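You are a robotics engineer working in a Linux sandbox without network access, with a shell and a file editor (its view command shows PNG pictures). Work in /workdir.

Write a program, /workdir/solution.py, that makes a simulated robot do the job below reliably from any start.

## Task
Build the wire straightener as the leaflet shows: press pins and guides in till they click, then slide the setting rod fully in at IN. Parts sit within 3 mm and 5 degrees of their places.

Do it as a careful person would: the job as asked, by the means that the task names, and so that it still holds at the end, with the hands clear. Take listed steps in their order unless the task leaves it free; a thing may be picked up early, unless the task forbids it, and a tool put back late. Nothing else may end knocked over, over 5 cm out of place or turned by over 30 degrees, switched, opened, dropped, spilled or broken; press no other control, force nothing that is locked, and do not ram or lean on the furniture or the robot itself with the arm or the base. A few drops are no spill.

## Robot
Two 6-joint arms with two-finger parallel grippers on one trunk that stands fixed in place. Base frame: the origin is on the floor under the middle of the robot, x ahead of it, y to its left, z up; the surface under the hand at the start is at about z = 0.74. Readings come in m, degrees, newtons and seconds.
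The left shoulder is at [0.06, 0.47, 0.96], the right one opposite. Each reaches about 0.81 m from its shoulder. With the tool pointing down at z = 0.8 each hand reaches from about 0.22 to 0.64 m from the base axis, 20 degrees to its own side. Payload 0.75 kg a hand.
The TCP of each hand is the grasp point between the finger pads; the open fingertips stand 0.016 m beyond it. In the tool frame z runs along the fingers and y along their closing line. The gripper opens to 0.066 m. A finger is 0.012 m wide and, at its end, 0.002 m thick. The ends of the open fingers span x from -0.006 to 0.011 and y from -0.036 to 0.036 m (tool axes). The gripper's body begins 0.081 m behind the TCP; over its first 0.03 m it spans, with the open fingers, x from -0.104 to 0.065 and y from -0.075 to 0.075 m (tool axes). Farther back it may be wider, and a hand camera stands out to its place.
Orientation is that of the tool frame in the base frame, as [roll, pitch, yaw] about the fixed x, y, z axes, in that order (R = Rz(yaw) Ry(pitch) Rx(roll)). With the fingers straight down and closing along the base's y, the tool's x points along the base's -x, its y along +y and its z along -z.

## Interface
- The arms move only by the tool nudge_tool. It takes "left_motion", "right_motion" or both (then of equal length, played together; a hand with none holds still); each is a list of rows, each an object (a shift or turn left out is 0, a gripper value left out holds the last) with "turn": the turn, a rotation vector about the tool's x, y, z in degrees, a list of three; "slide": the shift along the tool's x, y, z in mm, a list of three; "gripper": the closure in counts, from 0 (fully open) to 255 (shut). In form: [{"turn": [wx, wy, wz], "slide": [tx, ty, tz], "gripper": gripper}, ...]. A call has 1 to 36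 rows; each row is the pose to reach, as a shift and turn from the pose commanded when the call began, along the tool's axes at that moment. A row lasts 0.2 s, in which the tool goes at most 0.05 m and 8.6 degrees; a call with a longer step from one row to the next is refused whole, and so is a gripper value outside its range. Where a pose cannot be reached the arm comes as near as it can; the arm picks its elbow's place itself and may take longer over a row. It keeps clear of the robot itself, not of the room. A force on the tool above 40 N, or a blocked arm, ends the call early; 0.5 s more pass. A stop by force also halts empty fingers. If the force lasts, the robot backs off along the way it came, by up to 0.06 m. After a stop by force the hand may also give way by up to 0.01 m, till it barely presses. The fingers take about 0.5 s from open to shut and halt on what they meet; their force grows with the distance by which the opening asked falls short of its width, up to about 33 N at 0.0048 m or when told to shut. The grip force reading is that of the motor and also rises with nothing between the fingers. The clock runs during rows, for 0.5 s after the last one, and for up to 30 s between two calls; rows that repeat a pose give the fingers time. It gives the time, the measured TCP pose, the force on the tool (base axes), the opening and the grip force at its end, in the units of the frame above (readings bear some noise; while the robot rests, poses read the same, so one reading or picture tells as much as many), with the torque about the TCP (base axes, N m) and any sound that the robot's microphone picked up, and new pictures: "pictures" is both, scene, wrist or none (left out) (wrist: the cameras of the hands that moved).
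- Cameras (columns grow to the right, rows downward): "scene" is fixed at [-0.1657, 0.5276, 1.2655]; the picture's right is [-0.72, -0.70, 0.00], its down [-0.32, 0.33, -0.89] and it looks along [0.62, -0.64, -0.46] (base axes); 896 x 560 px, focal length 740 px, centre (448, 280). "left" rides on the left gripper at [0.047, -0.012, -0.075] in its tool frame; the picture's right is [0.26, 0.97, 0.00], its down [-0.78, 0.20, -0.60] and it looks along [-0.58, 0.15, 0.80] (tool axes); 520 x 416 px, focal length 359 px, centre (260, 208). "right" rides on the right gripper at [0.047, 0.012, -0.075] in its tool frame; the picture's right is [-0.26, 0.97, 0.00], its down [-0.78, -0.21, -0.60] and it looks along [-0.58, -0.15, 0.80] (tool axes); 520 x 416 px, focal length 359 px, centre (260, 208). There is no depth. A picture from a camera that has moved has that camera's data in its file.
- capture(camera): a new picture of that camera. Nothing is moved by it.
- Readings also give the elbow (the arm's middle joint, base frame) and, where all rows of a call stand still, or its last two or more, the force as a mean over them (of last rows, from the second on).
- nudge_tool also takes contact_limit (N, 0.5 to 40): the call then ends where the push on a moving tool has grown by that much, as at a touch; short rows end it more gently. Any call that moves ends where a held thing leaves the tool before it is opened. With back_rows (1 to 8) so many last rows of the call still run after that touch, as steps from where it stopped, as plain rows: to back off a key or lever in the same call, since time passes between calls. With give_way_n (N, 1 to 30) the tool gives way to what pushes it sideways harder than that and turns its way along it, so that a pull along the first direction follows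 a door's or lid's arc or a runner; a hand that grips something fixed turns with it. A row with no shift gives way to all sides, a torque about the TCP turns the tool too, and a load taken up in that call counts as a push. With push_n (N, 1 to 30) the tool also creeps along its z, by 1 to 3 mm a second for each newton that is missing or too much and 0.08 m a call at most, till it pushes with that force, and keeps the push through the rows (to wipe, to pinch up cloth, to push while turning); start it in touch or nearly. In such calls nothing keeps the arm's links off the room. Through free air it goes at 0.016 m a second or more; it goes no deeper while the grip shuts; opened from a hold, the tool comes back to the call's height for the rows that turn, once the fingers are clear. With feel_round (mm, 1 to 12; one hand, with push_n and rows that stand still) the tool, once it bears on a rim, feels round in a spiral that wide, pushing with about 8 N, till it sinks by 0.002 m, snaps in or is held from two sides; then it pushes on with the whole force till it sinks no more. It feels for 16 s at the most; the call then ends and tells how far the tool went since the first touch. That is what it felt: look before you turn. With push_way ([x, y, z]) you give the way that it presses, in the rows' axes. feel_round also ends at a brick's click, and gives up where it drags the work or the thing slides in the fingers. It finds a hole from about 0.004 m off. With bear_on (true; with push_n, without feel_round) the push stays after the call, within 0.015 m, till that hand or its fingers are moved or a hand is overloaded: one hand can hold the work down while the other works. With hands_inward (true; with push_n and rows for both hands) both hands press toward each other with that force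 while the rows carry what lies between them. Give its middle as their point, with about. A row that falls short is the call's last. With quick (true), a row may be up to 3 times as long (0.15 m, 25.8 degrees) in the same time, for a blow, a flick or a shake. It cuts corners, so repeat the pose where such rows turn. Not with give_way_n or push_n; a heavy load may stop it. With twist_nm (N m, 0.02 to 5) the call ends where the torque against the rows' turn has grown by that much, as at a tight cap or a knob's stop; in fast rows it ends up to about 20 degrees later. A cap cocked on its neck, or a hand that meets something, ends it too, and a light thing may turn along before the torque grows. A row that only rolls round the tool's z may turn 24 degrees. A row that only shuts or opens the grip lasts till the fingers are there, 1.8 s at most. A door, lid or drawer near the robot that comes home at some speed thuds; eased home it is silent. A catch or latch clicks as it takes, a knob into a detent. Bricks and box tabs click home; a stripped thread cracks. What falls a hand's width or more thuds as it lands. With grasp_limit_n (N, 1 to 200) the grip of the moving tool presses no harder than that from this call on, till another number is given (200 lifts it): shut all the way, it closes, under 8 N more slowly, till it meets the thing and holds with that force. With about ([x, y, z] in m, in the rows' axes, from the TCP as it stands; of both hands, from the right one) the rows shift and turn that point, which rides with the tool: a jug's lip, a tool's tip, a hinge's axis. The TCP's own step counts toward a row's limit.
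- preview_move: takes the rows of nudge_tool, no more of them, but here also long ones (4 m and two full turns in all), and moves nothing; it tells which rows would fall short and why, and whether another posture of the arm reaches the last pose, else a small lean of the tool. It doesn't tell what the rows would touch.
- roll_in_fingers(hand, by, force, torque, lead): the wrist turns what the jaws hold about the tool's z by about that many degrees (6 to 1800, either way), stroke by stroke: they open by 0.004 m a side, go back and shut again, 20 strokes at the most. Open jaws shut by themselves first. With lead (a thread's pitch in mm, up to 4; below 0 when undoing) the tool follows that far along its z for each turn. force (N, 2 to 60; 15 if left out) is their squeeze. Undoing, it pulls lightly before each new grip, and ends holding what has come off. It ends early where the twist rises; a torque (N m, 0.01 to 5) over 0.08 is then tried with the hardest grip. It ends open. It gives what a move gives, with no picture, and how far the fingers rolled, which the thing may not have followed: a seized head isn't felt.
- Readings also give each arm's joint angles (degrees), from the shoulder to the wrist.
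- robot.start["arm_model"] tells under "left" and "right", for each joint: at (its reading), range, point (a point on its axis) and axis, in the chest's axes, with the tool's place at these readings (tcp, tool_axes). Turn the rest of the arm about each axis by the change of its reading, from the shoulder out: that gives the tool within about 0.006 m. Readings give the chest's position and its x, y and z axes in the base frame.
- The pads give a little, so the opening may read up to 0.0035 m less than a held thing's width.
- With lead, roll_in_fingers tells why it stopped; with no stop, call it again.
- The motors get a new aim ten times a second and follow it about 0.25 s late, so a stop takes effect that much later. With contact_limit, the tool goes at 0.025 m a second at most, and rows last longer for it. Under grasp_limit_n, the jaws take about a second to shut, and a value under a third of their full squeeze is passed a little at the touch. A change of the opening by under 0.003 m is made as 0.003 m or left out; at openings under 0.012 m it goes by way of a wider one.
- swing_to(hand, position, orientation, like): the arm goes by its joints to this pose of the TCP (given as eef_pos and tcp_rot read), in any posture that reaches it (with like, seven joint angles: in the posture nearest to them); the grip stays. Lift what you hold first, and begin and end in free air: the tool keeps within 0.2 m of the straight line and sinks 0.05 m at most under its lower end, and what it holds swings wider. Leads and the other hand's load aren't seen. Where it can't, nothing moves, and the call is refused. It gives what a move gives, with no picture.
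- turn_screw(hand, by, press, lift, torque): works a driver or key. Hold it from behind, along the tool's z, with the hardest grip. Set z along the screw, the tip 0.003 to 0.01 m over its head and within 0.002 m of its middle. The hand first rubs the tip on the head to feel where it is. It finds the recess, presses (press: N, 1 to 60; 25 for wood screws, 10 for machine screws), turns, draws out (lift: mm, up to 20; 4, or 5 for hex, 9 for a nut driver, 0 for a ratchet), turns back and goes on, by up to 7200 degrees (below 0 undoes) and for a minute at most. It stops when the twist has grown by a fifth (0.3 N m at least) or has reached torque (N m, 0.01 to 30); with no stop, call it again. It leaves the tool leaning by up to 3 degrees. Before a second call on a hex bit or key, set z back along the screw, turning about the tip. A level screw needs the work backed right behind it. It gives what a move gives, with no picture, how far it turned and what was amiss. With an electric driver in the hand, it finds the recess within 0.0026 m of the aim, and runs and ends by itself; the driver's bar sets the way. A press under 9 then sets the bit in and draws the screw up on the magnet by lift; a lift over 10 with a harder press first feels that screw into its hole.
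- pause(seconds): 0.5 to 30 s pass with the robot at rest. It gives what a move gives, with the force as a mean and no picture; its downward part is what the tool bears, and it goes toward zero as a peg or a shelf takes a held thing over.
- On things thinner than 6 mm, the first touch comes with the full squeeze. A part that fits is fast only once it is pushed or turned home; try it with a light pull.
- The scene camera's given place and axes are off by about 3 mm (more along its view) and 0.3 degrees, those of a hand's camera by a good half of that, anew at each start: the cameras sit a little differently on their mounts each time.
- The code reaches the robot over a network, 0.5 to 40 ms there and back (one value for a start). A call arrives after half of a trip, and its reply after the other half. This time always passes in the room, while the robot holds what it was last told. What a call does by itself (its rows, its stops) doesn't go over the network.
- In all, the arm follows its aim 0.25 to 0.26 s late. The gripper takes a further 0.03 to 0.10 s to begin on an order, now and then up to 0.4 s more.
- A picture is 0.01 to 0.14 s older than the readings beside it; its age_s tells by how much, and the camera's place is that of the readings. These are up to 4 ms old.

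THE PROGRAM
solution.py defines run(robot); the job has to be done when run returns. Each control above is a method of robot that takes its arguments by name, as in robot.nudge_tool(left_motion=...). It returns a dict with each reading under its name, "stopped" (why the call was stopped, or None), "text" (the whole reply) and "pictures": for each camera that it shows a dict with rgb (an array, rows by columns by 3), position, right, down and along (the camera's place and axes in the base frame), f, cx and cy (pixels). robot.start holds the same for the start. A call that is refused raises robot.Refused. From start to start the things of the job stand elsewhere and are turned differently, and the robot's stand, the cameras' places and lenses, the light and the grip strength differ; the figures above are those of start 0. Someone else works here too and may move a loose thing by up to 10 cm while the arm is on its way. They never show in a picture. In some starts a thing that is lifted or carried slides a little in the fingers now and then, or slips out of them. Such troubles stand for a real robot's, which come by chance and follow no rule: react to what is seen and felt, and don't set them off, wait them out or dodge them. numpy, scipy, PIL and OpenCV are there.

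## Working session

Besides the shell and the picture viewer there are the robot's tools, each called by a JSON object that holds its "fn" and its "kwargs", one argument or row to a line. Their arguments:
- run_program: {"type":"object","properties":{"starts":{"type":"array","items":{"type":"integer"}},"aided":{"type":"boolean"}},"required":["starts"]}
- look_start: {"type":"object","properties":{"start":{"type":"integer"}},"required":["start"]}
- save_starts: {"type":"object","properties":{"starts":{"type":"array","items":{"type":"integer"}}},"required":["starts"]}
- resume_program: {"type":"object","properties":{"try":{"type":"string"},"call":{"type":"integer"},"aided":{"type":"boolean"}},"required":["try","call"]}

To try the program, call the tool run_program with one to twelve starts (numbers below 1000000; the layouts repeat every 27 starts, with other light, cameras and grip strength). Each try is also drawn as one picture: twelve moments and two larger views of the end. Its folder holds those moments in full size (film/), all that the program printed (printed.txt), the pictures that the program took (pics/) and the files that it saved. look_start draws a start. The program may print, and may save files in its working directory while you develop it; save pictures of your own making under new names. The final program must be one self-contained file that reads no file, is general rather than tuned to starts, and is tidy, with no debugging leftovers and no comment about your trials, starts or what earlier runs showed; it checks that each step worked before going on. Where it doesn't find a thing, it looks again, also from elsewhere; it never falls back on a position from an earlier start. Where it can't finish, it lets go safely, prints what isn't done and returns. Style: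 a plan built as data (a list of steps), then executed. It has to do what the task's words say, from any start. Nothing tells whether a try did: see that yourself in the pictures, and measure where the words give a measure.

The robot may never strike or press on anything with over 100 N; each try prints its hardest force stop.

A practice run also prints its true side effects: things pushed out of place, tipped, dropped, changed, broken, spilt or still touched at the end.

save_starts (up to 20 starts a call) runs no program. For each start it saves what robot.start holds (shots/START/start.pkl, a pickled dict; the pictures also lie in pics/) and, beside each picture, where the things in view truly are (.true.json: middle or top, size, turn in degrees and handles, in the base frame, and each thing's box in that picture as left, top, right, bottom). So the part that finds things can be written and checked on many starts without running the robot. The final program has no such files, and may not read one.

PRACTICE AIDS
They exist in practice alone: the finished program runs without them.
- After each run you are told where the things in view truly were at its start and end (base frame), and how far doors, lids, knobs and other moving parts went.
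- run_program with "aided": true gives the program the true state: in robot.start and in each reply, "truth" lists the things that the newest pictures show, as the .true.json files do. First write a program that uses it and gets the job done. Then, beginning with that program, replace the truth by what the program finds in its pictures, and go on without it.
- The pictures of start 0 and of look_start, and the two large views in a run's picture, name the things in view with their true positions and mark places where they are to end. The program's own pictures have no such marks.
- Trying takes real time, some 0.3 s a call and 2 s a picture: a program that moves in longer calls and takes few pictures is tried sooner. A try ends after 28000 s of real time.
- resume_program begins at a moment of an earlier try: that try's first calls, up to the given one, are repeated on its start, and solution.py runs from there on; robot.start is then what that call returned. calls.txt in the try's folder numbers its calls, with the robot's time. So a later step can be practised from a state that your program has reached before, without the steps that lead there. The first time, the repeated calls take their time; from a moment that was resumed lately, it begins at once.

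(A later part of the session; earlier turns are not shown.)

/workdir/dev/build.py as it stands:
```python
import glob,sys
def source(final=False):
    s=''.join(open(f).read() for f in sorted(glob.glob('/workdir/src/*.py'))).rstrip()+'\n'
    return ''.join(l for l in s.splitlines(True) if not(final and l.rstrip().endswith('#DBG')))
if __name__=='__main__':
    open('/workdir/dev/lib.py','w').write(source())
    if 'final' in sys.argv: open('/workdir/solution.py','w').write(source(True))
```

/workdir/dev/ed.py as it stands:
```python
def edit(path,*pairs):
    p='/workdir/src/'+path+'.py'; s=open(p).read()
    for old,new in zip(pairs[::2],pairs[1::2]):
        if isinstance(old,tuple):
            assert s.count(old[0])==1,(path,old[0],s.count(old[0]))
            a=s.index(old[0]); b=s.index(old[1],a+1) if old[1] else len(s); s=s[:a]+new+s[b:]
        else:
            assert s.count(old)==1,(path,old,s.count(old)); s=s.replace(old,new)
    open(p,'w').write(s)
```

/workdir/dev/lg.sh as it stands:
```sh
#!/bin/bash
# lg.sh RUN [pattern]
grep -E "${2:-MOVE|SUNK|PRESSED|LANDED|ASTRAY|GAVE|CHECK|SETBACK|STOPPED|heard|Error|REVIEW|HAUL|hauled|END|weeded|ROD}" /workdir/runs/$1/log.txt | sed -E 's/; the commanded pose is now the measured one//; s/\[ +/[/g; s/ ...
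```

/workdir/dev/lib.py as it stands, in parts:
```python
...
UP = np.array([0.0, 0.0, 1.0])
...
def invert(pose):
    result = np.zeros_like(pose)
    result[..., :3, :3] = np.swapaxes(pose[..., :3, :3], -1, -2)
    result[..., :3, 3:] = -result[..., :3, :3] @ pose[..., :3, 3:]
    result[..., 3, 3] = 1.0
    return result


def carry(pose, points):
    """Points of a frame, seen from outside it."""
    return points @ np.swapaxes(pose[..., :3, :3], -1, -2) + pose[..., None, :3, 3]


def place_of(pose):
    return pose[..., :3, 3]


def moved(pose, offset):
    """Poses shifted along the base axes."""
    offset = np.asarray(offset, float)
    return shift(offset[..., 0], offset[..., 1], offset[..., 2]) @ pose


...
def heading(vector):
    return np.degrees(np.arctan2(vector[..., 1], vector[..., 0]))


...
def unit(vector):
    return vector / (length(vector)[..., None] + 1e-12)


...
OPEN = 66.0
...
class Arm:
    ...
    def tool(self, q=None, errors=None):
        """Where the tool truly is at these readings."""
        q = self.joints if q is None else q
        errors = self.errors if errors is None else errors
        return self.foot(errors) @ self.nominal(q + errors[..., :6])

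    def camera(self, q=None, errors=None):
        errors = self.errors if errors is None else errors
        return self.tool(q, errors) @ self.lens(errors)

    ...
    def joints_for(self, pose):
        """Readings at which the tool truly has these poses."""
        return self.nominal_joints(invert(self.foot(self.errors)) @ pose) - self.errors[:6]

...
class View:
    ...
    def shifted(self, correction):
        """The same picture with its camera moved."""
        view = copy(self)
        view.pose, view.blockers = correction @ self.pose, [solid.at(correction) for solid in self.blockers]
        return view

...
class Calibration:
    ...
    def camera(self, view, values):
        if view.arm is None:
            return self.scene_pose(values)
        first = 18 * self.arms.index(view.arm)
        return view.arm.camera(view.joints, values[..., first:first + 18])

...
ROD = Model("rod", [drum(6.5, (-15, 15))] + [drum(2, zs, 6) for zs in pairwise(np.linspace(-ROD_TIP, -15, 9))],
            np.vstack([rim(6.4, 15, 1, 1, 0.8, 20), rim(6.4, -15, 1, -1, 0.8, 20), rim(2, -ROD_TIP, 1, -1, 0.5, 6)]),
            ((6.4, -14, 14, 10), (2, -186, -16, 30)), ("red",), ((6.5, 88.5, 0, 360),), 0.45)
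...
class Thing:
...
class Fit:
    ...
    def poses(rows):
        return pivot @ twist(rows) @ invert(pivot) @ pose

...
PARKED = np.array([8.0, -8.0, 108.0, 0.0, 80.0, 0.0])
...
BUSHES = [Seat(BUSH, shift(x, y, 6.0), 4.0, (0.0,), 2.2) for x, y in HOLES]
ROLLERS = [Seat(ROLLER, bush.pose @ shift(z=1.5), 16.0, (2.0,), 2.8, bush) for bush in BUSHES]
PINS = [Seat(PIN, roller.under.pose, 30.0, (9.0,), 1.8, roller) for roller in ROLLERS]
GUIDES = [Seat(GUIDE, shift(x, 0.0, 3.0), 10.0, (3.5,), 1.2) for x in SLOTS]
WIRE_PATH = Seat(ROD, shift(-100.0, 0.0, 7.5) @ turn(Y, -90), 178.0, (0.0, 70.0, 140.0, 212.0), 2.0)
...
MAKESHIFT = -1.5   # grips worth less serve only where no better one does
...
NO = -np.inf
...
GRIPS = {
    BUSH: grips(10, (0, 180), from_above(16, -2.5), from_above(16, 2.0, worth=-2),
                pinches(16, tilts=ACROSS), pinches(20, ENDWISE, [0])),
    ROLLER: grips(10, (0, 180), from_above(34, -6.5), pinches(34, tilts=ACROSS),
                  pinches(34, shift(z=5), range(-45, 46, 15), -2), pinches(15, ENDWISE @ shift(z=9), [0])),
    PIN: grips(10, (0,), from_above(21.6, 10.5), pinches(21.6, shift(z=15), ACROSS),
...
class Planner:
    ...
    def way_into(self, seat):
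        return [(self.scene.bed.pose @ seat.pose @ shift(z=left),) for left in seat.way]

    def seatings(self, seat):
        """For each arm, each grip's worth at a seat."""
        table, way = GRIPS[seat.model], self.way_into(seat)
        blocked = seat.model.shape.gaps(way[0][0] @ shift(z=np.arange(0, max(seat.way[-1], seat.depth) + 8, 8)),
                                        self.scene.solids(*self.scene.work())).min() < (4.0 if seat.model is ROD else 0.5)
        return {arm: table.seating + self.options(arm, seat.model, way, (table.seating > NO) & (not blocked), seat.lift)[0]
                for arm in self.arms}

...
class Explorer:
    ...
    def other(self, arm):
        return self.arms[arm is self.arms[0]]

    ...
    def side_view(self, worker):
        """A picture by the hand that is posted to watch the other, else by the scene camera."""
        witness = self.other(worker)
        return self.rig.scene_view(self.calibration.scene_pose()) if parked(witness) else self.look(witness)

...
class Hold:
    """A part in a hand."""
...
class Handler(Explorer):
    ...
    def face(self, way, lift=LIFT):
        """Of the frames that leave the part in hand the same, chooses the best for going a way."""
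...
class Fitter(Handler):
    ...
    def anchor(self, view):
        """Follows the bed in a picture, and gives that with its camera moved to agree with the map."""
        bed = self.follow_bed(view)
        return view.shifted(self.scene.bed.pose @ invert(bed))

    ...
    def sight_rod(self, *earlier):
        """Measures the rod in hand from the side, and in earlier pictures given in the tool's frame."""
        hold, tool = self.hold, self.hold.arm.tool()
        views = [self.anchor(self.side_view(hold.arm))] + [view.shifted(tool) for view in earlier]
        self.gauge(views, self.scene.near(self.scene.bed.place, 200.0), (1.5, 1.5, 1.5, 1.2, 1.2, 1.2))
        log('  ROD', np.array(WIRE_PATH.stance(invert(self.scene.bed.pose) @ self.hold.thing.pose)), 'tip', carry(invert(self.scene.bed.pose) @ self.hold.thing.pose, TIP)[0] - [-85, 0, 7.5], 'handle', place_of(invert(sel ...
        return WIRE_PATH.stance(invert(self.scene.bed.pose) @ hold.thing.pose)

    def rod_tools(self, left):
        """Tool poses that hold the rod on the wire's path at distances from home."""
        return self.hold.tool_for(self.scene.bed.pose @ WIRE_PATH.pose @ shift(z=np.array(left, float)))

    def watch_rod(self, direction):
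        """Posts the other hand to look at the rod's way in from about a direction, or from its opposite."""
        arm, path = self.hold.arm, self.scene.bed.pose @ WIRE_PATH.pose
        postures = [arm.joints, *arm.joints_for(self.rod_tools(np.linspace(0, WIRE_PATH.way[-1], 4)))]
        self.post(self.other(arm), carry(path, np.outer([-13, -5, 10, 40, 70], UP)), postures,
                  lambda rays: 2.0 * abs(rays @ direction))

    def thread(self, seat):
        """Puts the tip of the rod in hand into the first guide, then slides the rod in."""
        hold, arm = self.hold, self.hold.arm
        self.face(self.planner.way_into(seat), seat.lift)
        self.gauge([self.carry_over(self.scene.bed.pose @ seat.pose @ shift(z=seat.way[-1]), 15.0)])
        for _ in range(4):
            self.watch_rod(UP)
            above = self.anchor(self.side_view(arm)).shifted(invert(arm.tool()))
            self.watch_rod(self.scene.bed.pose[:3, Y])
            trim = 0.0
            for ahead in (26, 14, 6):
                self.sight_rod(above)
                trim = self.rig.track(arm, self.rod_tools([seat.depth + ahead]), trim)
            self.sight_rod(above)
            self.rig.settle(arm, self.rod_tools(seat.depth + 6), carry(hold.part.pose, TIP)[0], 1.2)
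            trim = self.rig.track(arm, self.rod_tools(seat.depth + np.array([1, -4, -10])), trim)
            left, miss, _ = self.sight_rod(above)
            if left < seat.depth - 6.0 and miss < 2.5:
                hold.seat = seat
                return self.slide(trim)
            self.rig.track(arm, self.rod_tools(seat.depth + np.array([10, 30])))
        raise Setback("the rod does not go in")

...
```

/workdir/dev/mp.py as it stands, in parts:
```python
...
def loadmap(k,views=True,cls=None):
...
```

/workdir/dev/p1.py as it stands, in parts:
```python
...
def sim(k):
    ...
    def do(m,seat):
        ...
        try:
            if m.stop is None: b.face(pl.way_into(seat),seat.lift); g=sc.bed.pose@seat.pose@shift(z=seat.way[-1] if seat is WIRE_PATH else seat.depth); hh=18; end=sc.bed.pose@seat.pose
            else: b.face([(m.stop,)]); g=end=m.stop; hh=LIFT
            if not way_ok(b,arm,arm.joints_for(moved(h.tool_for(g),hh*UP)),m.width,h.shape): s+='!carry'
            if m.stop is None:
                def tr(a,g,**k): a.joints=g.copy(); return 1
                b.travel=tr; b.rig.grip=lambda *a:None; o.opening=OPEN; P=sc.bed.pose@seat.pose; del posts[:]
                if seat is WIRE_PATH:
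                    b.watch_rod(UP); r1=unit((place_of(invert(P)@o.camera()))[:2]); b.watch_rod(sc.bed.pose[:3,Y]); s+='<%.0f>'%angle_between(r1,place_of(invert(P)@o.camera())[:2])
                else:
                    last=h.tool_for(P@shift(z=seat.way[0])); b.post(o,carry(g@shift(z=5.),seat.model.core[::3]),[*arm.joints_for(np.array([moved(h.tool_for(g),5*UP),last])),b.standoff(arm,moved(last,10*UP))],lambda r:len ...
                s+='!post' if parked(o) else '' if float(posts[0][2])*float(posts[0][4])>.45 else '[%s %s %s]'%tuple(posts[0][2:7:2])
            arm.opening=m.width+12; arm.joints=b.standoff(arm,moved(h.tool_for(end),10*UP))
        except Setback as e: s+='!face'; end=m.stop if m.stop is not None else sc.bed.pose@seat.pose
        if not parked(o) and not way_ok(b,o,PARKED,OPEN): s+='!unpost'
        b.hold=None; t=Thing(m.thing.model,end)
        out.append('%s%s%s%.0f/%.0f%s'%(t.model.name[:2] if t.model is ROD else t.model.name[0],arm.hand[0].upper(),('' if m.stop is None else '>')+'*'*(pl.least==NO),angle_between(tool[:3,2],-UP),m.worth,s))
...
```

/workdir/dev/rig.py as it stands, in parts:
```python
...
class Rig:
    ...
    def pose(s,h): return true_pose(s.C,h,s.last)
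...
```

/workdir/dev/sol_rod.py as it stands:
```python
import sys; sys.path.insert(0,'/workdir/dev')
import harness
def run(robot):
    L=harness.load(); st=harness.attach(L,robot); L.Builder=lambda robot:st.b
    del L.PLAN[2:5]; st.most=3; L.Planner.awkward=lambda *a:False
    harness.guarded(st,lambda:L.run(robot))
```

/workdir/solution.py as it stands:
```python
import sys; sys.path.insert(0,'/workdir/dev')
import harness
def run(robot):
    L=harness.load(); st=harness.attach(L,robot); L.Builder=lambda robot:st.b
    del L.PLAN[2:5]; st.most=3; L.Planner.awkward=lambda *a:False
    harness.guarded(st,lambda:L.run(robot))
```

```bash
cd /workdir/dev; export OMP_NUM_THREADS=1 OPENBLAS_NUM_THREADS=1; cat > rw.py <<'E'
from mp import *
import sys
for k in map(int,sys.argv[1:]):
    b,_=loadmap(k,False,Builder); sc=b.scene; pl=b.planner
    sc.fitted={s:Thing(s.model,sc.bed.pose@s.pose) for s in BUSHES+ROLLERS+PINS+GUIDES}; sc.seated=set(sc.fitted); sc.loose=[t for t in sc.loose if t.model is ROD]
    pl.least=MAKESHIFT; S=pl.seatings(WIRE_PATH); arm=max(S,key=lambda a:S[a].max()); g=S[arm].argmax(); o=b.other(arm)
    if S[arm].max()==NO: print(k,'none'); continue
    b.hold=h=Hold(arm,Thing(ROD,invert(GRIPS[ROD].poses[g])),13.); arm.opening=13.; o.opening=OPEN; o.joints=PARKED.copy()
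    b.face(pl.way_into(WIRE_PATH),20); arm.joints=arm.joints_for(moved(b.rod_tools(212.),15*UP)); got=[]
    b.rig.grip=lambda *a:None
    def ttb(a,q,worth,ob):
        P=sc.bed.pose; e=carry(invert(P),place_of(a.camera(q)))-[-122,0,7.5]; ang=np.degrees(np.arctan2(e[:,1],e[:,2])); 
        H,_=np.histogram(ang,np.arange(-90,91,15)); W=[worth[(ang>a0)&(ang<a0+15)].max(initial=0) for a0 in range(-90,90,15)]
        print('   ',H,np.round(W,1),e[worth.argmax()].round(0),'%.0f'%ang[worth.argmax()])
    b.travel_to_best=ttb
    print(k,arm.hand,sc.bed.place,heading(sc.bed.pose[:3,0]),'tip dir in tool',-h.part.pose[:3,2].round(2),'tool z',(invert(sc.bed.pose)@arm.tool())[:3,2].round(2))
    b.watch_rod(UP); b.watch_rod(sc.bed.pose[:3,Y])
E
python rw.py 7 13 25 2 6 9 2>&1 | sed -E 's/\[ +/[/g; s/  +/ /g'
```

```text
7 left [548.39 141.07 762. ] -89.30674573664432 tip dir in tool [-0.91 -0. 0.42] tool z [0.42 -0. -0.91]
 [0 0 8 6 2 1 0 0 0 0 0 0] [0. 0. 0.4 0.8 1. 0.8 0. 0. 0. 0. 0. 0. ] [145. -85. 238.] -20
 [0 0 8 6 2 1 0 0 0 0 0 0] [0. 0. 0.9 0.7 0.1 0. 0. 0. 0. 0. 0. 0. ] [168. -203. 123.] -59
13 left [497.02 -5.03 762. ] -84.67833754579524 tip dir in tool [-0.94 -0. 0.34] tool z [0.34 -0.16 -0.93]
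 [0 29 40 42 40 3 11 1 4 0 0 0] [0. 0.6 1. 1.3 1.2 1.5 0.8 0.7 0.3 0. 0. 0. ] [74. -20. 280.] -4
 [0 29 40 42 40 3 11 1 4 0 0 0] [0. 1.5 1.2 0.8 0.5 0. 0. 0.2 0.2 0. 0. 0. ] [-18. -208. 97.] -65
25 left [551.9 38.17 762. ] -80.53566378163532 tip dir in tool [-0.94 -0. 0.34] tool z [0.34 -0.16 -0.93]
 [0 28 42 32 12 0 8 0 0 0 0 0] [0. 0.6 1. 1.3 1.1 0. 0.8 0. 0. 0. 0. 0. ] [32. -164. 238.] -35
 [0 28 42 32 12 0 8 0 0 0 0 0] [0. 1.5 1.2 0.8 0.3 0. 0. 0. 0. 0. 0. 0. ] [40. -205. 97.] -65
2 left [487.62 -54.18 762. ] -89.74254300479164 tip dir in tool [-0.91 -0. 0.42] tool z [0.42 -0. -0.91]
 [0 16 54 45 25 12 10 4 5 6 0 0] [0. 0.6 1. 1.3 1.2 0.8 1. 0.3 0.8 0.3 0. 0. ] [58. -157. 238.] -33
 [0 16 54 45 25 12 10 4 5 6 0 0] [0. 1.5 1.2 0.8 0.5 0. 0. 0. 0.3 0.4 0. 0. ] [1. -208. 97.] -65
6 left [536.82 45.77 762. ] -89.94014444583676 tip dir in tool [-0.91 -0. 0.42] tool z [0.42 0. -0.91]
 [0 8 37 22 8 5 5 4 0 0 0 0] [0. 0.6 1. 1.3 1.1 0.8 0.8 0.3 0. 0. 0. 0. ] [58. -156. 238.] -33
 [0 8 37 22 8 5 5 4 0 0 0 0] [0. 1.5 1.1 0.7 0.4 0. 0. 0. 0. 0. 0. 0. ] [73. -196. 97.] -64
9 left [537.98 -4.61 762. ] -89.95721891231901 tip dir in tool [-0.91 -0. 0.42] tool z [0.42 0. -0.91]
 [0 12 43 35 11 8 6 4 0 0 0 0] [0. 0.6 1. 1.3 1.1 1.5 0.8 0.3 0. 0. 0. 0. ] [50. -58. 280.] -12
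 [0 12 43 35 11 8 6 4 0 0 0 0] [0. 1.5 1.2 0.7 0.4 0. 0. 0. 0. 0. 0. 0. ] [1. -208. 97.] -65
```

```bash
cd /workdir/dev; export OMP_NUM_THREADS=1 OPENBLAS_NUM_THREADS=1; python - <<'E'
from ed import edit
edit('m_work',
'np.outer([-13, -5, 10, 40, 70], UP)','np.outer([0, 20, 45, 70], UP)',
'''lambda rays: 2.0 * abs(rays @ direction))''','''lambda rays: 3.0 * abs(rays @ unit(direction)))''',
'''            self.watch_rod(UP)
            above = self.anchor(self.side_view(arm)).shifted(invert(arm.tool()))
            self.watch_rod(self.scene.bed.pose[:3, Y])
            trim = 0.0
''','''            self.watch_rod(self.scene.bed.pose[:3, Y])
            view = self.anchor(self.side_view(arm))
            self.watch_rod(np.cross(self.scene.bed.pose[:3, X], view.eye - self.scene.bed.place))
            first, trim = view.shifted(invert(arm.tool())), 0.0
''',
'''                self.sight_rod(above)
                trim''','''                self.sight_rod(first)
                trim''',
'''            self.sight_rod(above)
            self.rig.settle''','''            self.sight_rod(first)
            self.rig.settle''',
'self.sight_rod(above)','self.sight_rod(first)')
s=open('p1.py').read()
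s=s.replace("b.watch_rod(UP); r1=unit((place_of(invert(P)@o.camera()))[:2]); b.watch_rod(sc.bed.pose[:3,Y]);","b.watch_rod(sc.bed.pose[:3,Y]); r1=unit((place_of(invert(P)@o.camera()))[:2]); b.watch_rod(np.cross(sc.bed.pose[:3,0],place_of(o.camera())-sc.bed.place));")
open('p1.py','w').write(s)
E
python build.py; timeout 550 python p1.py rod 7 13 25; cp sol_rod.py ../solution.py
```

```text
7 12s 3 (8.1) gR>0/18 (8.1) gL30/11pl20 (9.9) gR>*45/12 (9.9) gL30/12pl0 (9.3) roL25/19<28>
13 8s 2 (9.8) gR35/11pr0 (9.5) gR>0/16 (9.5) gL35/11pl0 (9.1) roL18/19<54>
25 7s 3 (7.9) gR>16/17 (7.9) gR55/15pr30 (9.4) gR>2/17 (9.4) gL40/11pl10 (9.1) roL18/19<34>
```

{"fn": "run_program", "kwargs": {
  "starts": [7,13,25,40,52]
}}

```text
start 7: the program ran to its end; ended at 470 s after 297 calls; force stops 0; side effects: none; picture: runs/019_start7/film.png
truly, at the start (base frame, m): orange straightener bed middle [0.552, 0.145, 0.751], turned -89.0 degrees; long bronze bush middle [0.482, 0.223, 0.75], turned 76.0 degrees; white grooved roller middle [0.617, 0.448, 0.747], turned 69.0 degrees; long bronze bush middle [0.319, 0.211, 0.75], turned 47.0 degrees; white grooved roller middle [0.642, 0.167, 0.747], turned 131.0 degrees; long bronze bush middle [0.492, 0.298, 0.766], turned -10.0 degrees; white grooved roller middle [0.298, 0.422, 0.757], turned -133.0 degrees; long bronze bush middle [0.697, 0.404, 0.75], turned -107.0 degrees; white grooved roller middle [0.45, 0.063, 0.747], turned 98.0 degrees; long bronze bush middle [0.592, 0.272, 0.748], turned 8.0 degrees; white grooved roller middle [0.627, 0.389, 0.757], turned -88.0 degrees; red-handled setting rod middle [0.382, 0.163, 0.77], turned 174.0 degrees; steel axle pin middle [0.323, 0.023, 0.749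], turned 18.0 degrees; steel axle pin middle [0.384, -0.137, 0.749], turned 0.0 degrees; steel axle pin middle [0.444, -0.012, 0.764], turned 53.0 degrees; steel axle pin middle [0.568, -0.15, 0.749], turned 173.0 degrees
truly, at the end (base frame, m): orange straightener bed middle [0.552, 0.145, 0.751], turned -89.0 degrees; long bronze bush middle [0.482, 0.223, 0.75], turned 76.0 degrees; white grooved roller middle [0.617, 0.448, 0.747], turned 69.0 degrees; long bronze bush middle [0.319, 0.211, 0.75], turned 47.0 degrees; white grooved roller middle [0.642, 0.167, 0.747], turned 131.0 degrees; white grooved roller middle [0.298, 0.422, 0.757], turned -133.0 degrees; long bronze bush middle [0.697, 0.404, 0.75], turned -107.0 degrees; white grooved roller middle [0.45, 0.063, 0.747], turned 98.0 degrees; long bronze bush middle [0.592, 0.272, 0.748], turned 8.0 degrees; white grooved roller middle [0.627, 0.389, 0.757], turned -88.0 degrees; red-handled setting rod middle [0.551, 0.156, 0.769], turned -179.0 degrees; steel axle pin middle [0.568, -0.15, 0.749], turned 173.0 degrees; steel axle pin middle [0.506, -0.012, 0.764], turned -120.0 degrees; brass wire guide middle [0.553, 0.066, 0.765], turned 91.0 degrees; brass wire guide middle [0.55, 0.224, 0.765], turned 91.0 degrees; aluminium bearing bridge middle [0.395, -0.455, 0.764], turned -90.0 degrees
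The wire straightener is built.

start 13: the program ran to its end; ended at 378 s after 239 calls; force stops 0; side effects: none; picture: runs/019_start13/film.png
truly, at the start (base frame, m): orange straightener bed middle [0.496, -0.001, 0.751], turned -85.0 degrees; long bronze bush middle [0.271, 0.289, 0.75], turned -106.0 degrees; white grooved roller middle [0.32, 0.27, 0.747], turned -167.0 degrees; long bronze bush middle [0.452, 0.208, 0.766], turned 25.0 degrees; white grooved roller middle [0.619, 0.238, 0.747], turned -173.0 degrees; long bronze bush middle [0.283, -0.081, 0.75], turned 144.0 degrees; white grooved roller middle [0.554, 0.162, 0.763], turned -10.0 degrees; long bronze bush middle [0.376, 0.084, 0.75], turned 82.0 degrees; white grooved roller middle [0.271, 0.028, 0.747], turned -131.0 degrees; long bronze bush middle [0.266, 0.108, 0.75], turned 157.0 degrees; white grooved roller middle [0.565, 0.268, 0.757], turned -1.0 degrees; red-handled setting rod middle [0.344, -0.007, 0.77], turned -180.0 degrees; steel axle pin middle [0.332, -0.162, 0.764], turned 158.0 degrees; steel axle pin middle [0.311, -0.302, 0.749], turned -122.0 degrees; steel axle pin middle [0.394, -0.162, 0.764], turned 53.0 degrees; steel axle pin middle [0.45, -0.31, 0.749], turned -5.0 degrees
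truly, at the end (base frame, m): orange straightener bed middle [0.496, -0.001, 0.751], turned -85.0 degrees; long bronze bush middle [0.271, 0.289, 0.75], turned -106.0 degrees; white grooved roller middle [0.32, 0.27, 0.747], turned -167.0 degrees; long bronze bush middle [0.452, 0.208, 0.766], turned 25.0 degrees; white grooved roller middle [0.619, 0.238, 0.747], turned -173.0 degrees; long bronze bush middle [0.283, -0.081, 0.75], turned 144.0 degrees; white grooved roller middle [0.554, 0.162, 0.763], turned -10.0 degrees; long bronze bush middle [0.376, 0.084, 0.75], turned 82.0 degrees; white grooved roller middle [0.271, 0.028, 0.747], turned -131.0 degrees; long bronze bush middle [0.266, 0.108, 0.75], turned 157.0 degrees; white grooved roller middle [0.565, 0.268, 0.757], turned -1.0 degrees; red-handled setting rod middle [0.493, 0.011, 0.774], turned 11.0 degrees; steel axle pin middle [0.311, -0.302, 0.749], turned -122.0 degrees; steel axle pin middle [0.45, -0.31, 0.749], turned -5.0 degrees; steel axle pin middle [0.456, -0.162, 0.764], turned -120.0 degrees; brass wire guide middle [0.489, 0.078, 0.765], turned 95.0 degrees
The wire straightener is built.

start 25: the program ran to its end; ended at 393 s after 262 calls; force stops 0; side effects: none; picture: runs/019_start25/film.png
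truly, at the start (base frame, m): orange straightener bed middle [0.551, 0.039, 0.751], turned -80.0 degrees; long bronze bush middle [0.314, 0.097, 0.75], turned 81.0 degrees; white grooved roller middle [0.348, 0.151, 0.755], turned -120.0 degrees; long bronze bush middle [0.466, 0.165, 0.766], turned -164.0 degrees; white grooved roller middle [0.652, 0.112, 0.747], turned 3.0 degrees; long bronze bush middle [0.499, -0.114, 0.75], turned 2.0 degrees; white grooved roller middle [0.311, 0.319, 0.747], turned -69.0 degrees; long bronze bush middle [0.63, -0.047, 0.75], turned 68.0 degrees; white grooved roller middle [0.342, 0.242, 0.757], turned 121.0 degrees; long bronze bush middle [0.685, 0.311, 0.75], turned -125.0 degrees; white grooved roller middle [0.436, 0.227, 0.763], turned -28.0 degrees; red-handled setting rod middle [0.394, 0.043, 0.77], turned 180.0 degrees; steel axle pin middle [0.32, -0.06, 0.749], turned 119.0 degrees; steel axle pin middle [0.328, -0.19, 0.749], turned -99.0 degrees; steel axle pin middle [0.475, -0.156, 0.764], turned 46.0 degrees; steel axle pin middle [0.467, -0.221, 0.764], turned -82.0 degrees
truly, at the end (base frame, m): orange straightener bed middle [0.551, 0.039, 0.751], turned -80.0 degrees; long bronze bush middle [0.314, 0.097, 0.75], turned 81.0 degrees; white grooved roller middle [0.348, 0.151, 0.755], turned -120.0 degrees; long bronze bush middle [0.466, 0.165, 0.766], turned -164.0 degrees; white grooved roller middle [0.652, 0.112, 0.747], turned 3.0 degrees; long bronze bush middle [0.499, -0.114, 0.75], turned 2.0 degrees; white grooved roller middle [0.311, 0.319, 0.747], turned -69.0 degrees; long bronze bush middle [0.63, -0.047, 0.75], turned 68.0 degrees; white grooved roller middle [0.342, 0.242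, 0.757], turned 121.0 degrees; long bronze bush middle [0.685, 0.311, 0.75], turned -125.0 degrees; white grooved roller middle [0.436, 0.227, 0.763], turned -28.0 degrees; red-handled setting rod middle [0.549, 0.05, 0.769], turned 20.0 degrees; steel axle pin middle [0.32, -0.06, 0.749], turned 119.0 degrees; steel axle pin middle [0.328, -0.19, 0.749], turned -99.0 degrees; steel axle pin middle [0.475, -0.156, 0.764], turned 45.0 degrees; steel axle pin middle [0.467, -0.221, 0.764], turned -82.0 degrees
The wire straightener is built.

start 40: the program ran to its end; ended at 392 s after 271 calls; force stops 0; side effects: none; picture: runs/019_start40/film.png
truly, at the start (base frame, m): orange straightener bed middle [0.496, -0.001, 0.751], turned -85.0 degrees; long bronze bush middle [0.271, 0.289, 0.75], turned -106.0 degrees; white grooved roller middle [0.32, 0.27, 0.747], turned -167.0 degrees; long bronze bush middle [0.452, 0.208, 0.766], turned 25.0 degrees; white grooved roller middle [0.619, 0.238, 0.747], turned -173.0 degrees; long bronze bush middle [0.283, -0.081, 0.75], turned 144.0 degrees; white grooved roller middle [0.554, 0.162, 0.763], turned -11.0 degrees; long bronze bush middle [0.376, 0.084, 0.75], turned 82.0 degrees; white grooved roller middle [0.271, 0.028, 0.747], turned -131.0 degrees; long bronze bush middle [0.266, 0.108, 0.75], turned 157.0 degrees; white grooved roller middle [0.566, 0.267, 0.757], turned -1.0 degrees; red-handled setting rod middle [0.344, -0.007, 0.77], turned 180.0 degrees; steel axle pin middle [0.332, -0.162, 0.764], turned 158.0 degrees; steel axle pin middle [0.311, -0.303, 0.749], turned -122.0 degrees; steel axle pin middle [0.394, -0.162, 0.764], turned 53.0 degrees; steel axle pin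 middle [0.45, -0.311, 0.749], turned -5.0 degrees
truly, at the end (base frame, m): orange straightener bed middle [0.496, -0.001, 0.751], turned -85.0 degrees; long bronze bush middle [0.271, 0.289, 0.75], turned -106.0 degrees; white grooved roller middle [0.32, 0.27, 0.747], turned -167.0 degrees; long bronze bush middle [0.452, 0.208, 0.766], turned 25.0 degrees; white grooved roller middle [0.619, 0.238, 0.747], turned -173.0 degrees; long bronze bush middle [0.283, -0.081, 0.75], turned 144.0 degrees; white grooved roller middle [0.554, 0.162, 0.763], turned -11.0 degrees; long bronze bush middle [0.376, 0.084, 0.75], turned 82.0 degrees; white grooved roller middle [0.271, 0.028, 0.747], turned -131.0 degrees; long bronze bush middle [0.266, 0.108, 0.75], turned 157.0 degrees; white grooved roller middle [0.566, 0.267, 0.757], turned -1.0 degrees; red-handled setting rod middle [0.493, 0.01, 0.774], turned 124.0 degrees; steel axle pin middle [0.332, -0.162, 0.764], turned 158.0 degrees; steel axle pin middle [0.311, -0.303, 0.749], turned -122.0 degrees; steel axle pin middle [0.394, -0.162, 0.764], turned 53.0 degrees; steel axle pin middle [0.45, -0.311, 0.749], turned -5.0 degrees
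The wire straightener is built.

start 52: the program ran to its end; ended at 378 s after 248 calls; force stops 0; side effects: none; picture: runs/019_start52/film.png
truly, at the start (base frame, m): orange straightener bed middle [0.551, 0.039, 0.751], turned -80.0 degrees; long bronze bush middle [0.314, 0.097, 0.75], turned 81.0 degrees; white grooved roller middle [0.348, 0.151, 0.755], turned -120.0 degrees; long bronze bush middle [0.466, 0.165, 0.766], turned -164.0 degrees; white grooved roller middle [0.652, 0.112, 0.747], turned 3.0 degrees; long bronze bush middle [0.499, -0.114, 0.75], turned 2.0 degrees; white grooved roller middle [0.311, 0.319, 0.747], turned -69.0 degrees; long bronze bush middle [0.63, -0.047, 0.75], turned 68.0 degrees; white grooved roller middle [0.342, 0.242, 0.757], turned 121.0 degrees; long bronze bush middle [0.685, 0.311, 0.75], turned -125.0 degrees; white grooved roller middle [0.436, 0.227, 0.763], turned -28.0 degrees; red-handled setting rod middle [0.394, 0.043, 0.77], turned 180.0 degrees; steel axle pin middle [0.32, -0.06, 0.749], turned 119.0 degrees; steel axle pin middle [0.328, -0.19, 0.749], turned -99.0 degrees; steel axle pin middle [0.475, -0.156, 0.764], turned 46.0 degrees; steel axle pin middle [0.467, -0.221, 0.764], turned -82.0 degrees
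truly, at the end (base frame, m): orange straightener bed middle [0.551, 0.039, 0.751], turned -80.0 degrees; long bronze bush middle [0.314, 0.097, 0.75], turned 81.0 degrees; white grooved roller middle [0.348, 0.151, 0.755], turned -120.0 degrees; long bronze bush middle [0.466, 0.165, 0.766], turned -164.0 degrees; white grooved roller middle [0.652, 0.112, 0.747], turned 3.0 degrees; long bronze bush middle [0.499, -0.114, 0.75], turned 2.0 degrees; white grooved roller middle [0.311, 0.319, 0.747], turned -69.0 degrees; long bronze bush middle [0.63, -0.047, 0.75], turned 68.0 degrees; white grooved roller middle [0.342, 0.242, 0.757], turned 121.0 degrees; long bronze bush middle [0.685, 0.311, 0.75], turned -125.0 degrees; white grooved roller middle [0.436, 0.227, 0.763], turned -28.0 degrees; red-handled setting rod middle [0.549, 0.05, 0.769], turned -172.0 degrees; steel axle pin middle [0.328, -0.19, 0.749], turned -99.0 degrees; steel axle pin middle [0.475, -0.155, 0.764], turned 47.0 degrees; steel axle pin middle [0.469, -0.221, 0.764], turned -80.0 degrees; steel axle pin middle [0.46, -0.028, 0.749], turned 122.0 degrees
The wire straightener is built.
```

```bash
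cd /workdir; for r in 13 40 7; do echo == $r; dev/lg.sh 019_start$r "MOVE|SUNK|PRESSED|LANDED|ASTRAY|GAVE|CHECK|SETBACK|STOPPED|heard|Error|REVIEW|END|cross"; grep -E "^  ROD" runs/019_start$r/log.txt | sed -E 's/\[ +/[/g; s/  +/ /g'; done
```

```text
== 13
MOVE guide right [585.1 -143.3 746.1] final worth 11.2 tilt 34 t 64
 post across 0.95 shown 0.95 at 180 room 45 of 429
 cross 3.00 [62 99 112 117 129 144 147 140 131 126 94] [-0.8 -2.7 2. ] 0.81 59 0.69 89
 LANDED guide [-0. -0.3 -1.7] tilt 59
 cross 0.00 [87 121 130 140 152 158 156 148 136 125 91] [-1. -3.9 1.1] 0.79 59 0.77 79
 SUNK 6.9 of 6.5
 CHECK guide [1.1 0.4 1.5] 0.73 142 2
 [heard: snap]
 PRESSED 1.4 of 1.1 1
MOVE guide right [532.5 -275.9 746.1] [419.3 -70. 746. ] worth 16.0 tilt 1 t 160
MOVE guide left [419.4 -71.9 746.1] final worth 10.8 tilt 35 t 196
 post across 0.97 shown 1.00 at 180 room 42 of 441
 cross 0.00 [75 110 123 132 140 150 151 144 138 134 97] [-1.4 1.3 2.3] 0.87 59 0.68 93
 LANDED guide [-0.2 -0.4 -1.6] tilt 55
 cross 0.00 [87 117 118 123 131 137 139 135 130 124 89] [-1.5 0.5 1.2] 0.85 59 0.54 74
 SUNK 7.1 of 6.5
 CHECK guide [1.3 0.2 1.1] 0.70 158 2
 [heard: snap]
 PRESSED 1.2 of 1.3 1
MOVE rod left [341.5 86.9 769.9] final worth 19.0 tilt 18 t 272
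 post across 2.71 shown 1.00 at 230 room 41 of 135
 post across 1.82 shown 1.00 at 290 room 39 of 133
 CHECK rod [7.2 0.2 3.9] 0.77 192 2
 post across 2.63 shown 0.75 at 290 room 45 of 46
 CHECK rod [0.9 0.6 2. ] 0.71 155 2
END cpu 56 sim 378 calls 239
 ROD [212.8 17.4 0.9] tip [-34.8 5.7 16.5] handle [-212.8 2.9 17.7] bed [492.7 4.4] -84.75 [-3.7, 1.5, 1.8]
 ROD [205.2 1.9 0.6] tip [-27.2 -0.3 -1.7] handle [-205.2 -1.9 -0.6] bed [493.1 4.5] -84.76 [-4.7, 0.9, 2.1]
 ROD [192.8 2.4 0.5] tip [-14.8 0.7 2.3] handle [-192.8 2.1 1.5] bed [493.4 4.5] -84.70 [-6.5, 0.9, 2.3]
 ROD [183.7 1.8 0.3] tip [-5.7 0.2 1.8] handle [-183.7 -0.6 2.1] bed [493.3 4.5] -84.78 [-5.7, 1.6, 2.1]
 ROD [167.7 0.7 0.1] tip [10.3 -0.6 0.4] handle [-167.7 -0.1 0.4] bed [493. 4.7] -84.73 [-5.6, 2.3, 2.2]
 ROD [168.3 1.6 0.6] tip [9.7 0.2 -1.6] handle [-168.3 -0.4 0.4] bed [493. 4.6] -84.75 [-5.6, 2.3, 2.2]
 ROD [138.4 0.4 0.1] tip [39.6 -0.1 -0.4] handle [-138.4 0.4 -0.5] bed [493.3 4.8] -84.69 [-6.8, 2.4, 1.8]
 ROD [108.6 0.9 0.5] tip [69.4 1.1 -0.1] handle [-108.6 0.3 1.4] bed [492.8 4.8] -84.77 [-7.0, 2.8, 1.6]
 ROD [78.1 1.3 0.7] tip [99.9 0.6 2.4] handle [-78.1 -0.6 0.4] bed [493.6 4.8] -84.77 [-8.5, 3.8, 1.2]
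 ROD [49.3 1.1 0.6] tip [128.7 -1.2 2.1] handle [-49.3 0.2 0.6] bed [493.2 4.5] -84.70 [-8.2, 5.1, 3.7]
 ROD [18.3 0.4 1.5] tip [159.6 3.7 2.6] handle [-18.3 -0.6 -0.2] bed [493.1 4.4] -84.87 [-8.8, 5.8, 4.6]
 ROD [7.2 1.9 0.4] tip [170.8 0.9 2.3] handle [-7.2 -0.2 1.8] bed [493.3 4.5] -84.87 [-11.1, 6.4, 4.0]
 ROD [5.7 1. 1. ] tip [172.3 3.9 0. ] handle [-5.7 0.6 -0.4] bed [493.4 4.1] -84.89 [-19.6, 17.6, 7.9]
 ROD [6.3 2.4 1.7] tip [171.6 6.3 -2.3] handle [-6.3 0.7 -1.9] bed [493.4 4.5] -84.86 [-21.0, 19.9, 11.1]
 ROD [5.7 0.1 3.8] tip [171.9 8. 8.4] handle [-5.7 -1. -0.9] bed [493.6 3.5] -84.92 [-4.1, 3.6, 2.3]
 ROD [-0.3 0.8 3. ] tip [178. 4.9 8.6] handle [0.3 0.4 -0.4] bed [493.7 3.1] -84.69 [-9.0, 6.3, 1.4]
== 40
MOVE guide right [588.1 -151.7 746.2] final worth 11.1 tilt 35 t 63
 post across 0.96 shown 1.00 at 180 room 45 of 420
 cross 0.00 [73 106 115 124 136 146 146 140 133 128 94] [-1.5 2. 2.4] 0.78 61 0.70 96
 LANDED guide [-0.1 0.6 -2.2] tilt 55
 SUNK 7.0 of 6.5
 CHECK guide [1. 0.4 1.4] 0.75 140 2
 [heard: snap]
 PRESSED 1.0 of 1.0 1
MOVE guide right [535.1 -284. 746.1] [422.5 -78.1 746. ] worth 15.9 tilt 0 t 158
MOVE guide left [422.4 -79.7 746.5] final worth 11.5 tilt 33 t 195
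 post across 0.95 shown 1.00 at 180 room 45 of 431
 cross 3.00 [74 106 117 129 139 148 152 149 137 123 86] [-1.7 -0.6 1.5] 0.86 59 0.69 95
 LANDED guide [-0.2 0.3 -1.9] tilt 58
 cross 3.00 [92 125 128 133 138 142 146 144 136 124 87] [-2. 0.1 2.2] 0.79 59 0.68 84
 cross 3.00 [67 96 106 117 131 142 146 143 135 122 84] [-2.1 0.9 1.7] 0.85 59 0.62 94
 LANDED guide [-0.8 0.8 -1.4] tilt 55
 cross 6.00 [82 115 122 127 134 144 155 158 147 133 94] [-1.6 0.9 2.3] 0.85 59 0.78 82
 cross -3.00 [94 132 144 150 150 141 126 112 104 102 77] [-3.2 0.3 2.4] 0.85 59 0.67 96
 LANDED guide [4.1 -0.8 14.8] tilt 58
 cross 0.00 [80 115 124 132 139 145 141 126 111 103 74] [-0.6 1.4 0.7] 0.82 59 0.66 91
 cross 0.00 [86 121 132 139 142 143 139 130 121 113 81] [-1.3 -0.8 1.6] 0.78 59 0.68 93
 LANDED guide [-0.3 0.9 -1.6] tilt 59
 cross 0.00 [86 119 125 132 138 142 143 136 125 116 83] [-2. -0.3 1.9] 0.73 59 0.71 85
 SUNK 7.0 of 6.5
 CHECK guide [0.9 0.6 0.4] 0.73 158 2
 [heard: snap]
 PRESSED 0.7 of 0.9 1
MOVE rod left [344.6 79. 770.2] final worth 18.9 tilt 18 t 318
 post across 2.71 shown 1.00 at 290 room 45 of 93
 post across 1.78 shown 1.00 at 290 room 28 of 94
 [heard: pop]
 [heard: snap]
 CHECK rod [2. 0.6 4.4] 0.72 164 2
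END cpu 57 sim 392 calls 271
 ROD [212.7 5.4 1.7] tip [-34.8 0.8 6.4] handle [-212.7 1.5 12.2] bed [496.7 -3.9] -84.79 [-2.8, 1.5, 2.1]
 ROD [204.8 2.5 0.9] tip [-26.8 0.4 -2.1] handle [-204.8 0.2 0.8] bed [496.5 -3.9] -84.69 [0.0, 0.4, 2.3]
 ROD [191.4 2.1 0.6] tip [-13.4 -1.4 1.7] handle [-191.4 -2.6 3.3] bed [496.5 -3.8] -84.86 [-4.6, 1.6, 3.1]
 ROD [184.9 2.3 0.2] tip [-6.9 0.2 -2.3] handle [-184.9 -0.3 -1.8] bed [496.5 -3.7] -84.79 [-6.6, 1.5, 1.7]
 ROD [167.7 1.5 0.3] tip [10.3 0.3 1.6] handle [-167.7 0.5 0.6] bed [496.7 -3.6] -84.87 [-6.2, 1.3, 1.5]
 ROD [167.8 1.2 0.3] tip [10.2 0.4 1.2] handle [-167.8 0.2 0.3] bed [496.7 -3.6] -84.96 [-6.2, 1.3, 1.5]
 ROD [137.4 0.8 0.3] tip [40.6 0.7 -0.5] handle [-137.4 0.9 0.5] bed [496.5 -3.5] -84.90 [-6.2, 2.5, 0.4]
 ROD [107. 0.2 0.4] tip [71. 0.6 -0.2] handle [-107. -0.7 -0.1] bed [496.4 -3.5] -84.91 [-6.3, 3.0, 2.5]
 ROD [77. 0.1 0.2] tip [101. 0.2 0.2] handle [-77. -0.1 -0.4] bed [496.5 -3.6] -84.74 [-7.5, 3.7, 1.9]
 ROD [49.1 0.5 0.8] tip [128.8 1.6 1.1] handle [-49.1 -0.1 -1. ] bed [496.3 -3.8] -84.63 [-5.2, 4.0, 0.6]
 ROD [19.8 1.1 0.2] tip [158.2 -0.2 1.4] handle [-19.8 0.3 0.9] bed [496.2 -4. ] -84.75 [-7.6, 6.6, 2.4]
 ROD [7. 0.5 0.9] tip [171. 2.9 1.1] handle [-7. -0.3 0.4] bed [496. -3.8] -84.92 [-0.6, 1.7, 0.7]
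 ROD [0.2 1.8 0.6] tip [177.8 -1.7 1.3] handle [-0.2 0.3 1.8] bed [496.4 -3.7] -84.93 [-9.4, 8.8, 5.2]
== 7
MOVE guide right [464.2 -178.7 746. ] [474.4 -87.5 762. ] worth 17.6 tilt 0 t 62
MOVE guide left [475.6 -85.3 762.4] final worth 12.1 tilt 38 t 122
 post across 0.96 shown 1.00 at 180 room 45 of 305
 cross 3.00 [80 113 120 127 139 151 156 152 144 137 99] [-0.5 -1.5 0. ] 0.84 59 0.77 78
 LANDED guide [-0.8 1.2 -1.7] tilt 53
 cross 0.00 [88 126 132 141 151 154 152 149 142 138 102] [-1.6 1.6 1.8] 0.74 57 0.82 73
 SUNK 9.0 of 6.5
 CHECK guide [1. 0.5 2. ] 0.83 124 2
 [heard: snap]
 PRESSED 0.6 of 1.0 1
MOVE guide right [569.3 -30.2 762. ] [474.4 -87.5 762. ] worth 12.5 tilt 45 t 196
MOVE guide left [476.5 -91.7 762.1] final worth 10.9 tilt 40 t 228
 post across 1.00 shown 0.95 at 230 room 45 of 51
 cross 0.00 [69 94 104 119 128 136 133 112 91 93 83] [0.1 1.2 0.4] 0.70 59 0.71 88
 LANDED guide [-0.1 0.2 -4. ] tilt 50
 SUNK 7.8 of 6.5
 CHECK guide [1.3 0.4 0.9] 0.83 126 2
 [heard: snap]
 PRESSED 1.5 of 1.3 1
MOVE rod left [387.9 248.5 769.5] final worth 18.7 tilt 25 t 302
 post across 2.11 shown 1.00 at 290 room 45 of 8
 post across 1.04 shown 1.00 at 290 room 45 of 8
 post across 2.11 shown 1.00 at 290 room 45 of 8
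 post across 1.01 shown 1.00 at 290 room 45 of 8
 post across 2.10 shown 1.00 at 290 room 45 of 8
 post across 0.95 shown 1.00 at 290 room 45 of 8
 [heard: pop]
 [heard: snap]
 CHECK rod [20.3 0.6 2.3] 0.77 176 2
 post across 2.10 shown 0.75 at 290 room 45 of 10
 CHECK rod [1.2 0.6 0.2] 0.73 163 2
END cpu 66 sim 470 calls 297
 ROD [212.8 10.8 1.8] tip [-34.9 -3.8 10.8] handle [-212.8 -1.2 16.2] bed [548.5 141.5] -89.31 [-0.6, -0.3, 0.9]
 ROD [207.3 7.4 1.9] tip [-29.4 -4.1 5. ] handle [-207.3 -1.2 -0.6] bed [548.6 141.3] -89.31 [-2.0, 0.4, 2.2]
 ROD [191.3 2.6 0.2] tip [-13.3 -1.8 -1.8] handle [-191.3 -1.2 -2.2] bed [548.5 141.2] -89.26 [1.3, 0.2, -1.8]
 ROD [182.2 2.8 0.3] tip [-4.2 0.2 -2.7] handle [-182.2 -0.4 -2.1] bed [548.8 141.3] -89.14 [6.8, 0.2, -3.0]
 ROD [180.5 1.5 0.6] tip [-2.5 -1.4 0.5] handle [-180.5 0.5 -0. ] bed [548.8 141.2] -89.20 [0.1, 6.2, 0.7]
 ROD [209.1 9.9 2.5] tip [-31.3 0.7 -8.6] handle [-209.1 -3.2 -1.1] bed [548.8 141.6] -89.24 [-0.9, 0.3, -0.8]
 ROD [202.7 2.6 0.2] tip [-24.7 -2.4 -0.9] handle [-202.7 -2. -0.2] bed [548.4 141.5] -89.30 [-10.3, -0.8, 0.9]
 ROD [192.8 2.4 0.5] tip [-14.9 -0.6 2.2] handle [-192.8 1. 1.5] bed [548.2 141.4] -89.37 [-9.7, 0.2, 1.7]
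 ROD [186.8 11.5 1.7] tip [-8.9 10.2 -4.7] handle [-186.8 6.2 -0.8] bed [548.1 141.3] -89.40 [5.2, -0.1, -1.0]
 ROD [165.9 3.5 0.7] tip [12.1 1.2 -3.3] handle [-165.9 -1.1 -2.7] bed [548.7 141.6] -89.42 [3.5, 0.6, -4.5]
 ROD [208.9 2.9 0.4] tip [-30.9 2.2 1.6] handle [-208.9 0.8 2. ] bed [548.4 141.5] -89.34 [-1.5, -0.8, 0.5]
 ROD [206.7 2.2 0.5] tip [-28.7 -2. -0.5] handle [-206.7 -0.4 -0.9] bed [548.5 141.5] -89.34 [7.0, 0.8, -1.6]
 ROD [191.1 1.9 0.3] tip [-13.1 -1.7 -0.8] handle [-191.1 -0.5 -0.7] bed [548.6 141.5] -89.31 [-0.1, -0.1, -1.0]
 ROD [184.4 2.5 0.2] tip [-6.4 -0.4 -2.5] handle [-184.4 -0.2 -3. ] bed [548.4 141.4] -89.37 [11.1, 1.1, -2.8]
 ROD [169.1 0.4 0.4] tip [8.9 0.4 0.2] handle [-169.1 -0.6 -0.6] bed [548.6 141.7] -89.36 [0.8, 0.5, -1.0]
 ROD [169.4 2.1 0.7] tip [8.6 1.3 -1.8] handle [-169.4 -0.7 -0.6] bed [548.6 141.7] -89.42 [0.8, 0.5, -1.0]
 ROD [140.3 2.3 0.6] tip [37.7 -1.9 1.6] handle [-140.3 0.1 2. ] bed [548.6 141.6] -89.37 [-9.8, 1.3, 0.9]
 ROD [108.5 1.3 0.8] tip [69.5 1.5 -1.7] handle [-108.5 0. 0.5] bed [548.4 141.3] -89.48 [-9.7, 2.5, 1.4]
 ROD [79.8 2.2 0.8] tip [98.2 0.9 -3.4] handle [-79.8 0.5 -0.8] bed [548.6 141.4] -89.40 [-9.4, 2.1, 1.4]
 ROD [49.9 2.5 0.9] tip [128.1 2.4 -3.6] handle [-49.9 0.2 -1.7] bed [548.3 141.4] -89.34 [-6.3, 2.4, -0.2]
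 ROD [23.1 2.2 1.2] tip [154.9 -0.5 -5. ] handle [-23.1 1. -1.3] bed [548.4 141.1] -89.31 [-8.1, 4.6, -1.4]
 ROD [21.2 2.8 1.5] tip [156.7 0.6 -6.3] handle [-21.2 1.9 -1.4] bed [548.3 141. ] -89.29 [-17.4, 12.0, 2.4]
 ROD [21.4 3.9 1.4] tip [156.5 1.1 -7. ] handle [-21.4 2. -2.5] bed [548.8 141.2] -89.27 [-5.9, 9.0, 2.1]
 ROD [18.3 1.6 1.4] tip [159.6 -3.1 -0.9] handle [-18.3 0.6 2.1] bed [548.8 142.1] -89.07 [3.2, 0.1, -0.7]
 ROD [10. 0.8 0.4] tip [167.9 -0.1 -0.4] handle [-10. 0.3 0.9] bed [548.9 141.7] -88.89 [-8.5, 2.9, 0.7]
 ROD [-0.3 2.2 0.1] tip [178.3 -1.1 -2.4] handle [0.3 -1.1 -1.9] bed [549.3 141.9] -88.76 [-7.9, 4.2, 1.2]
```

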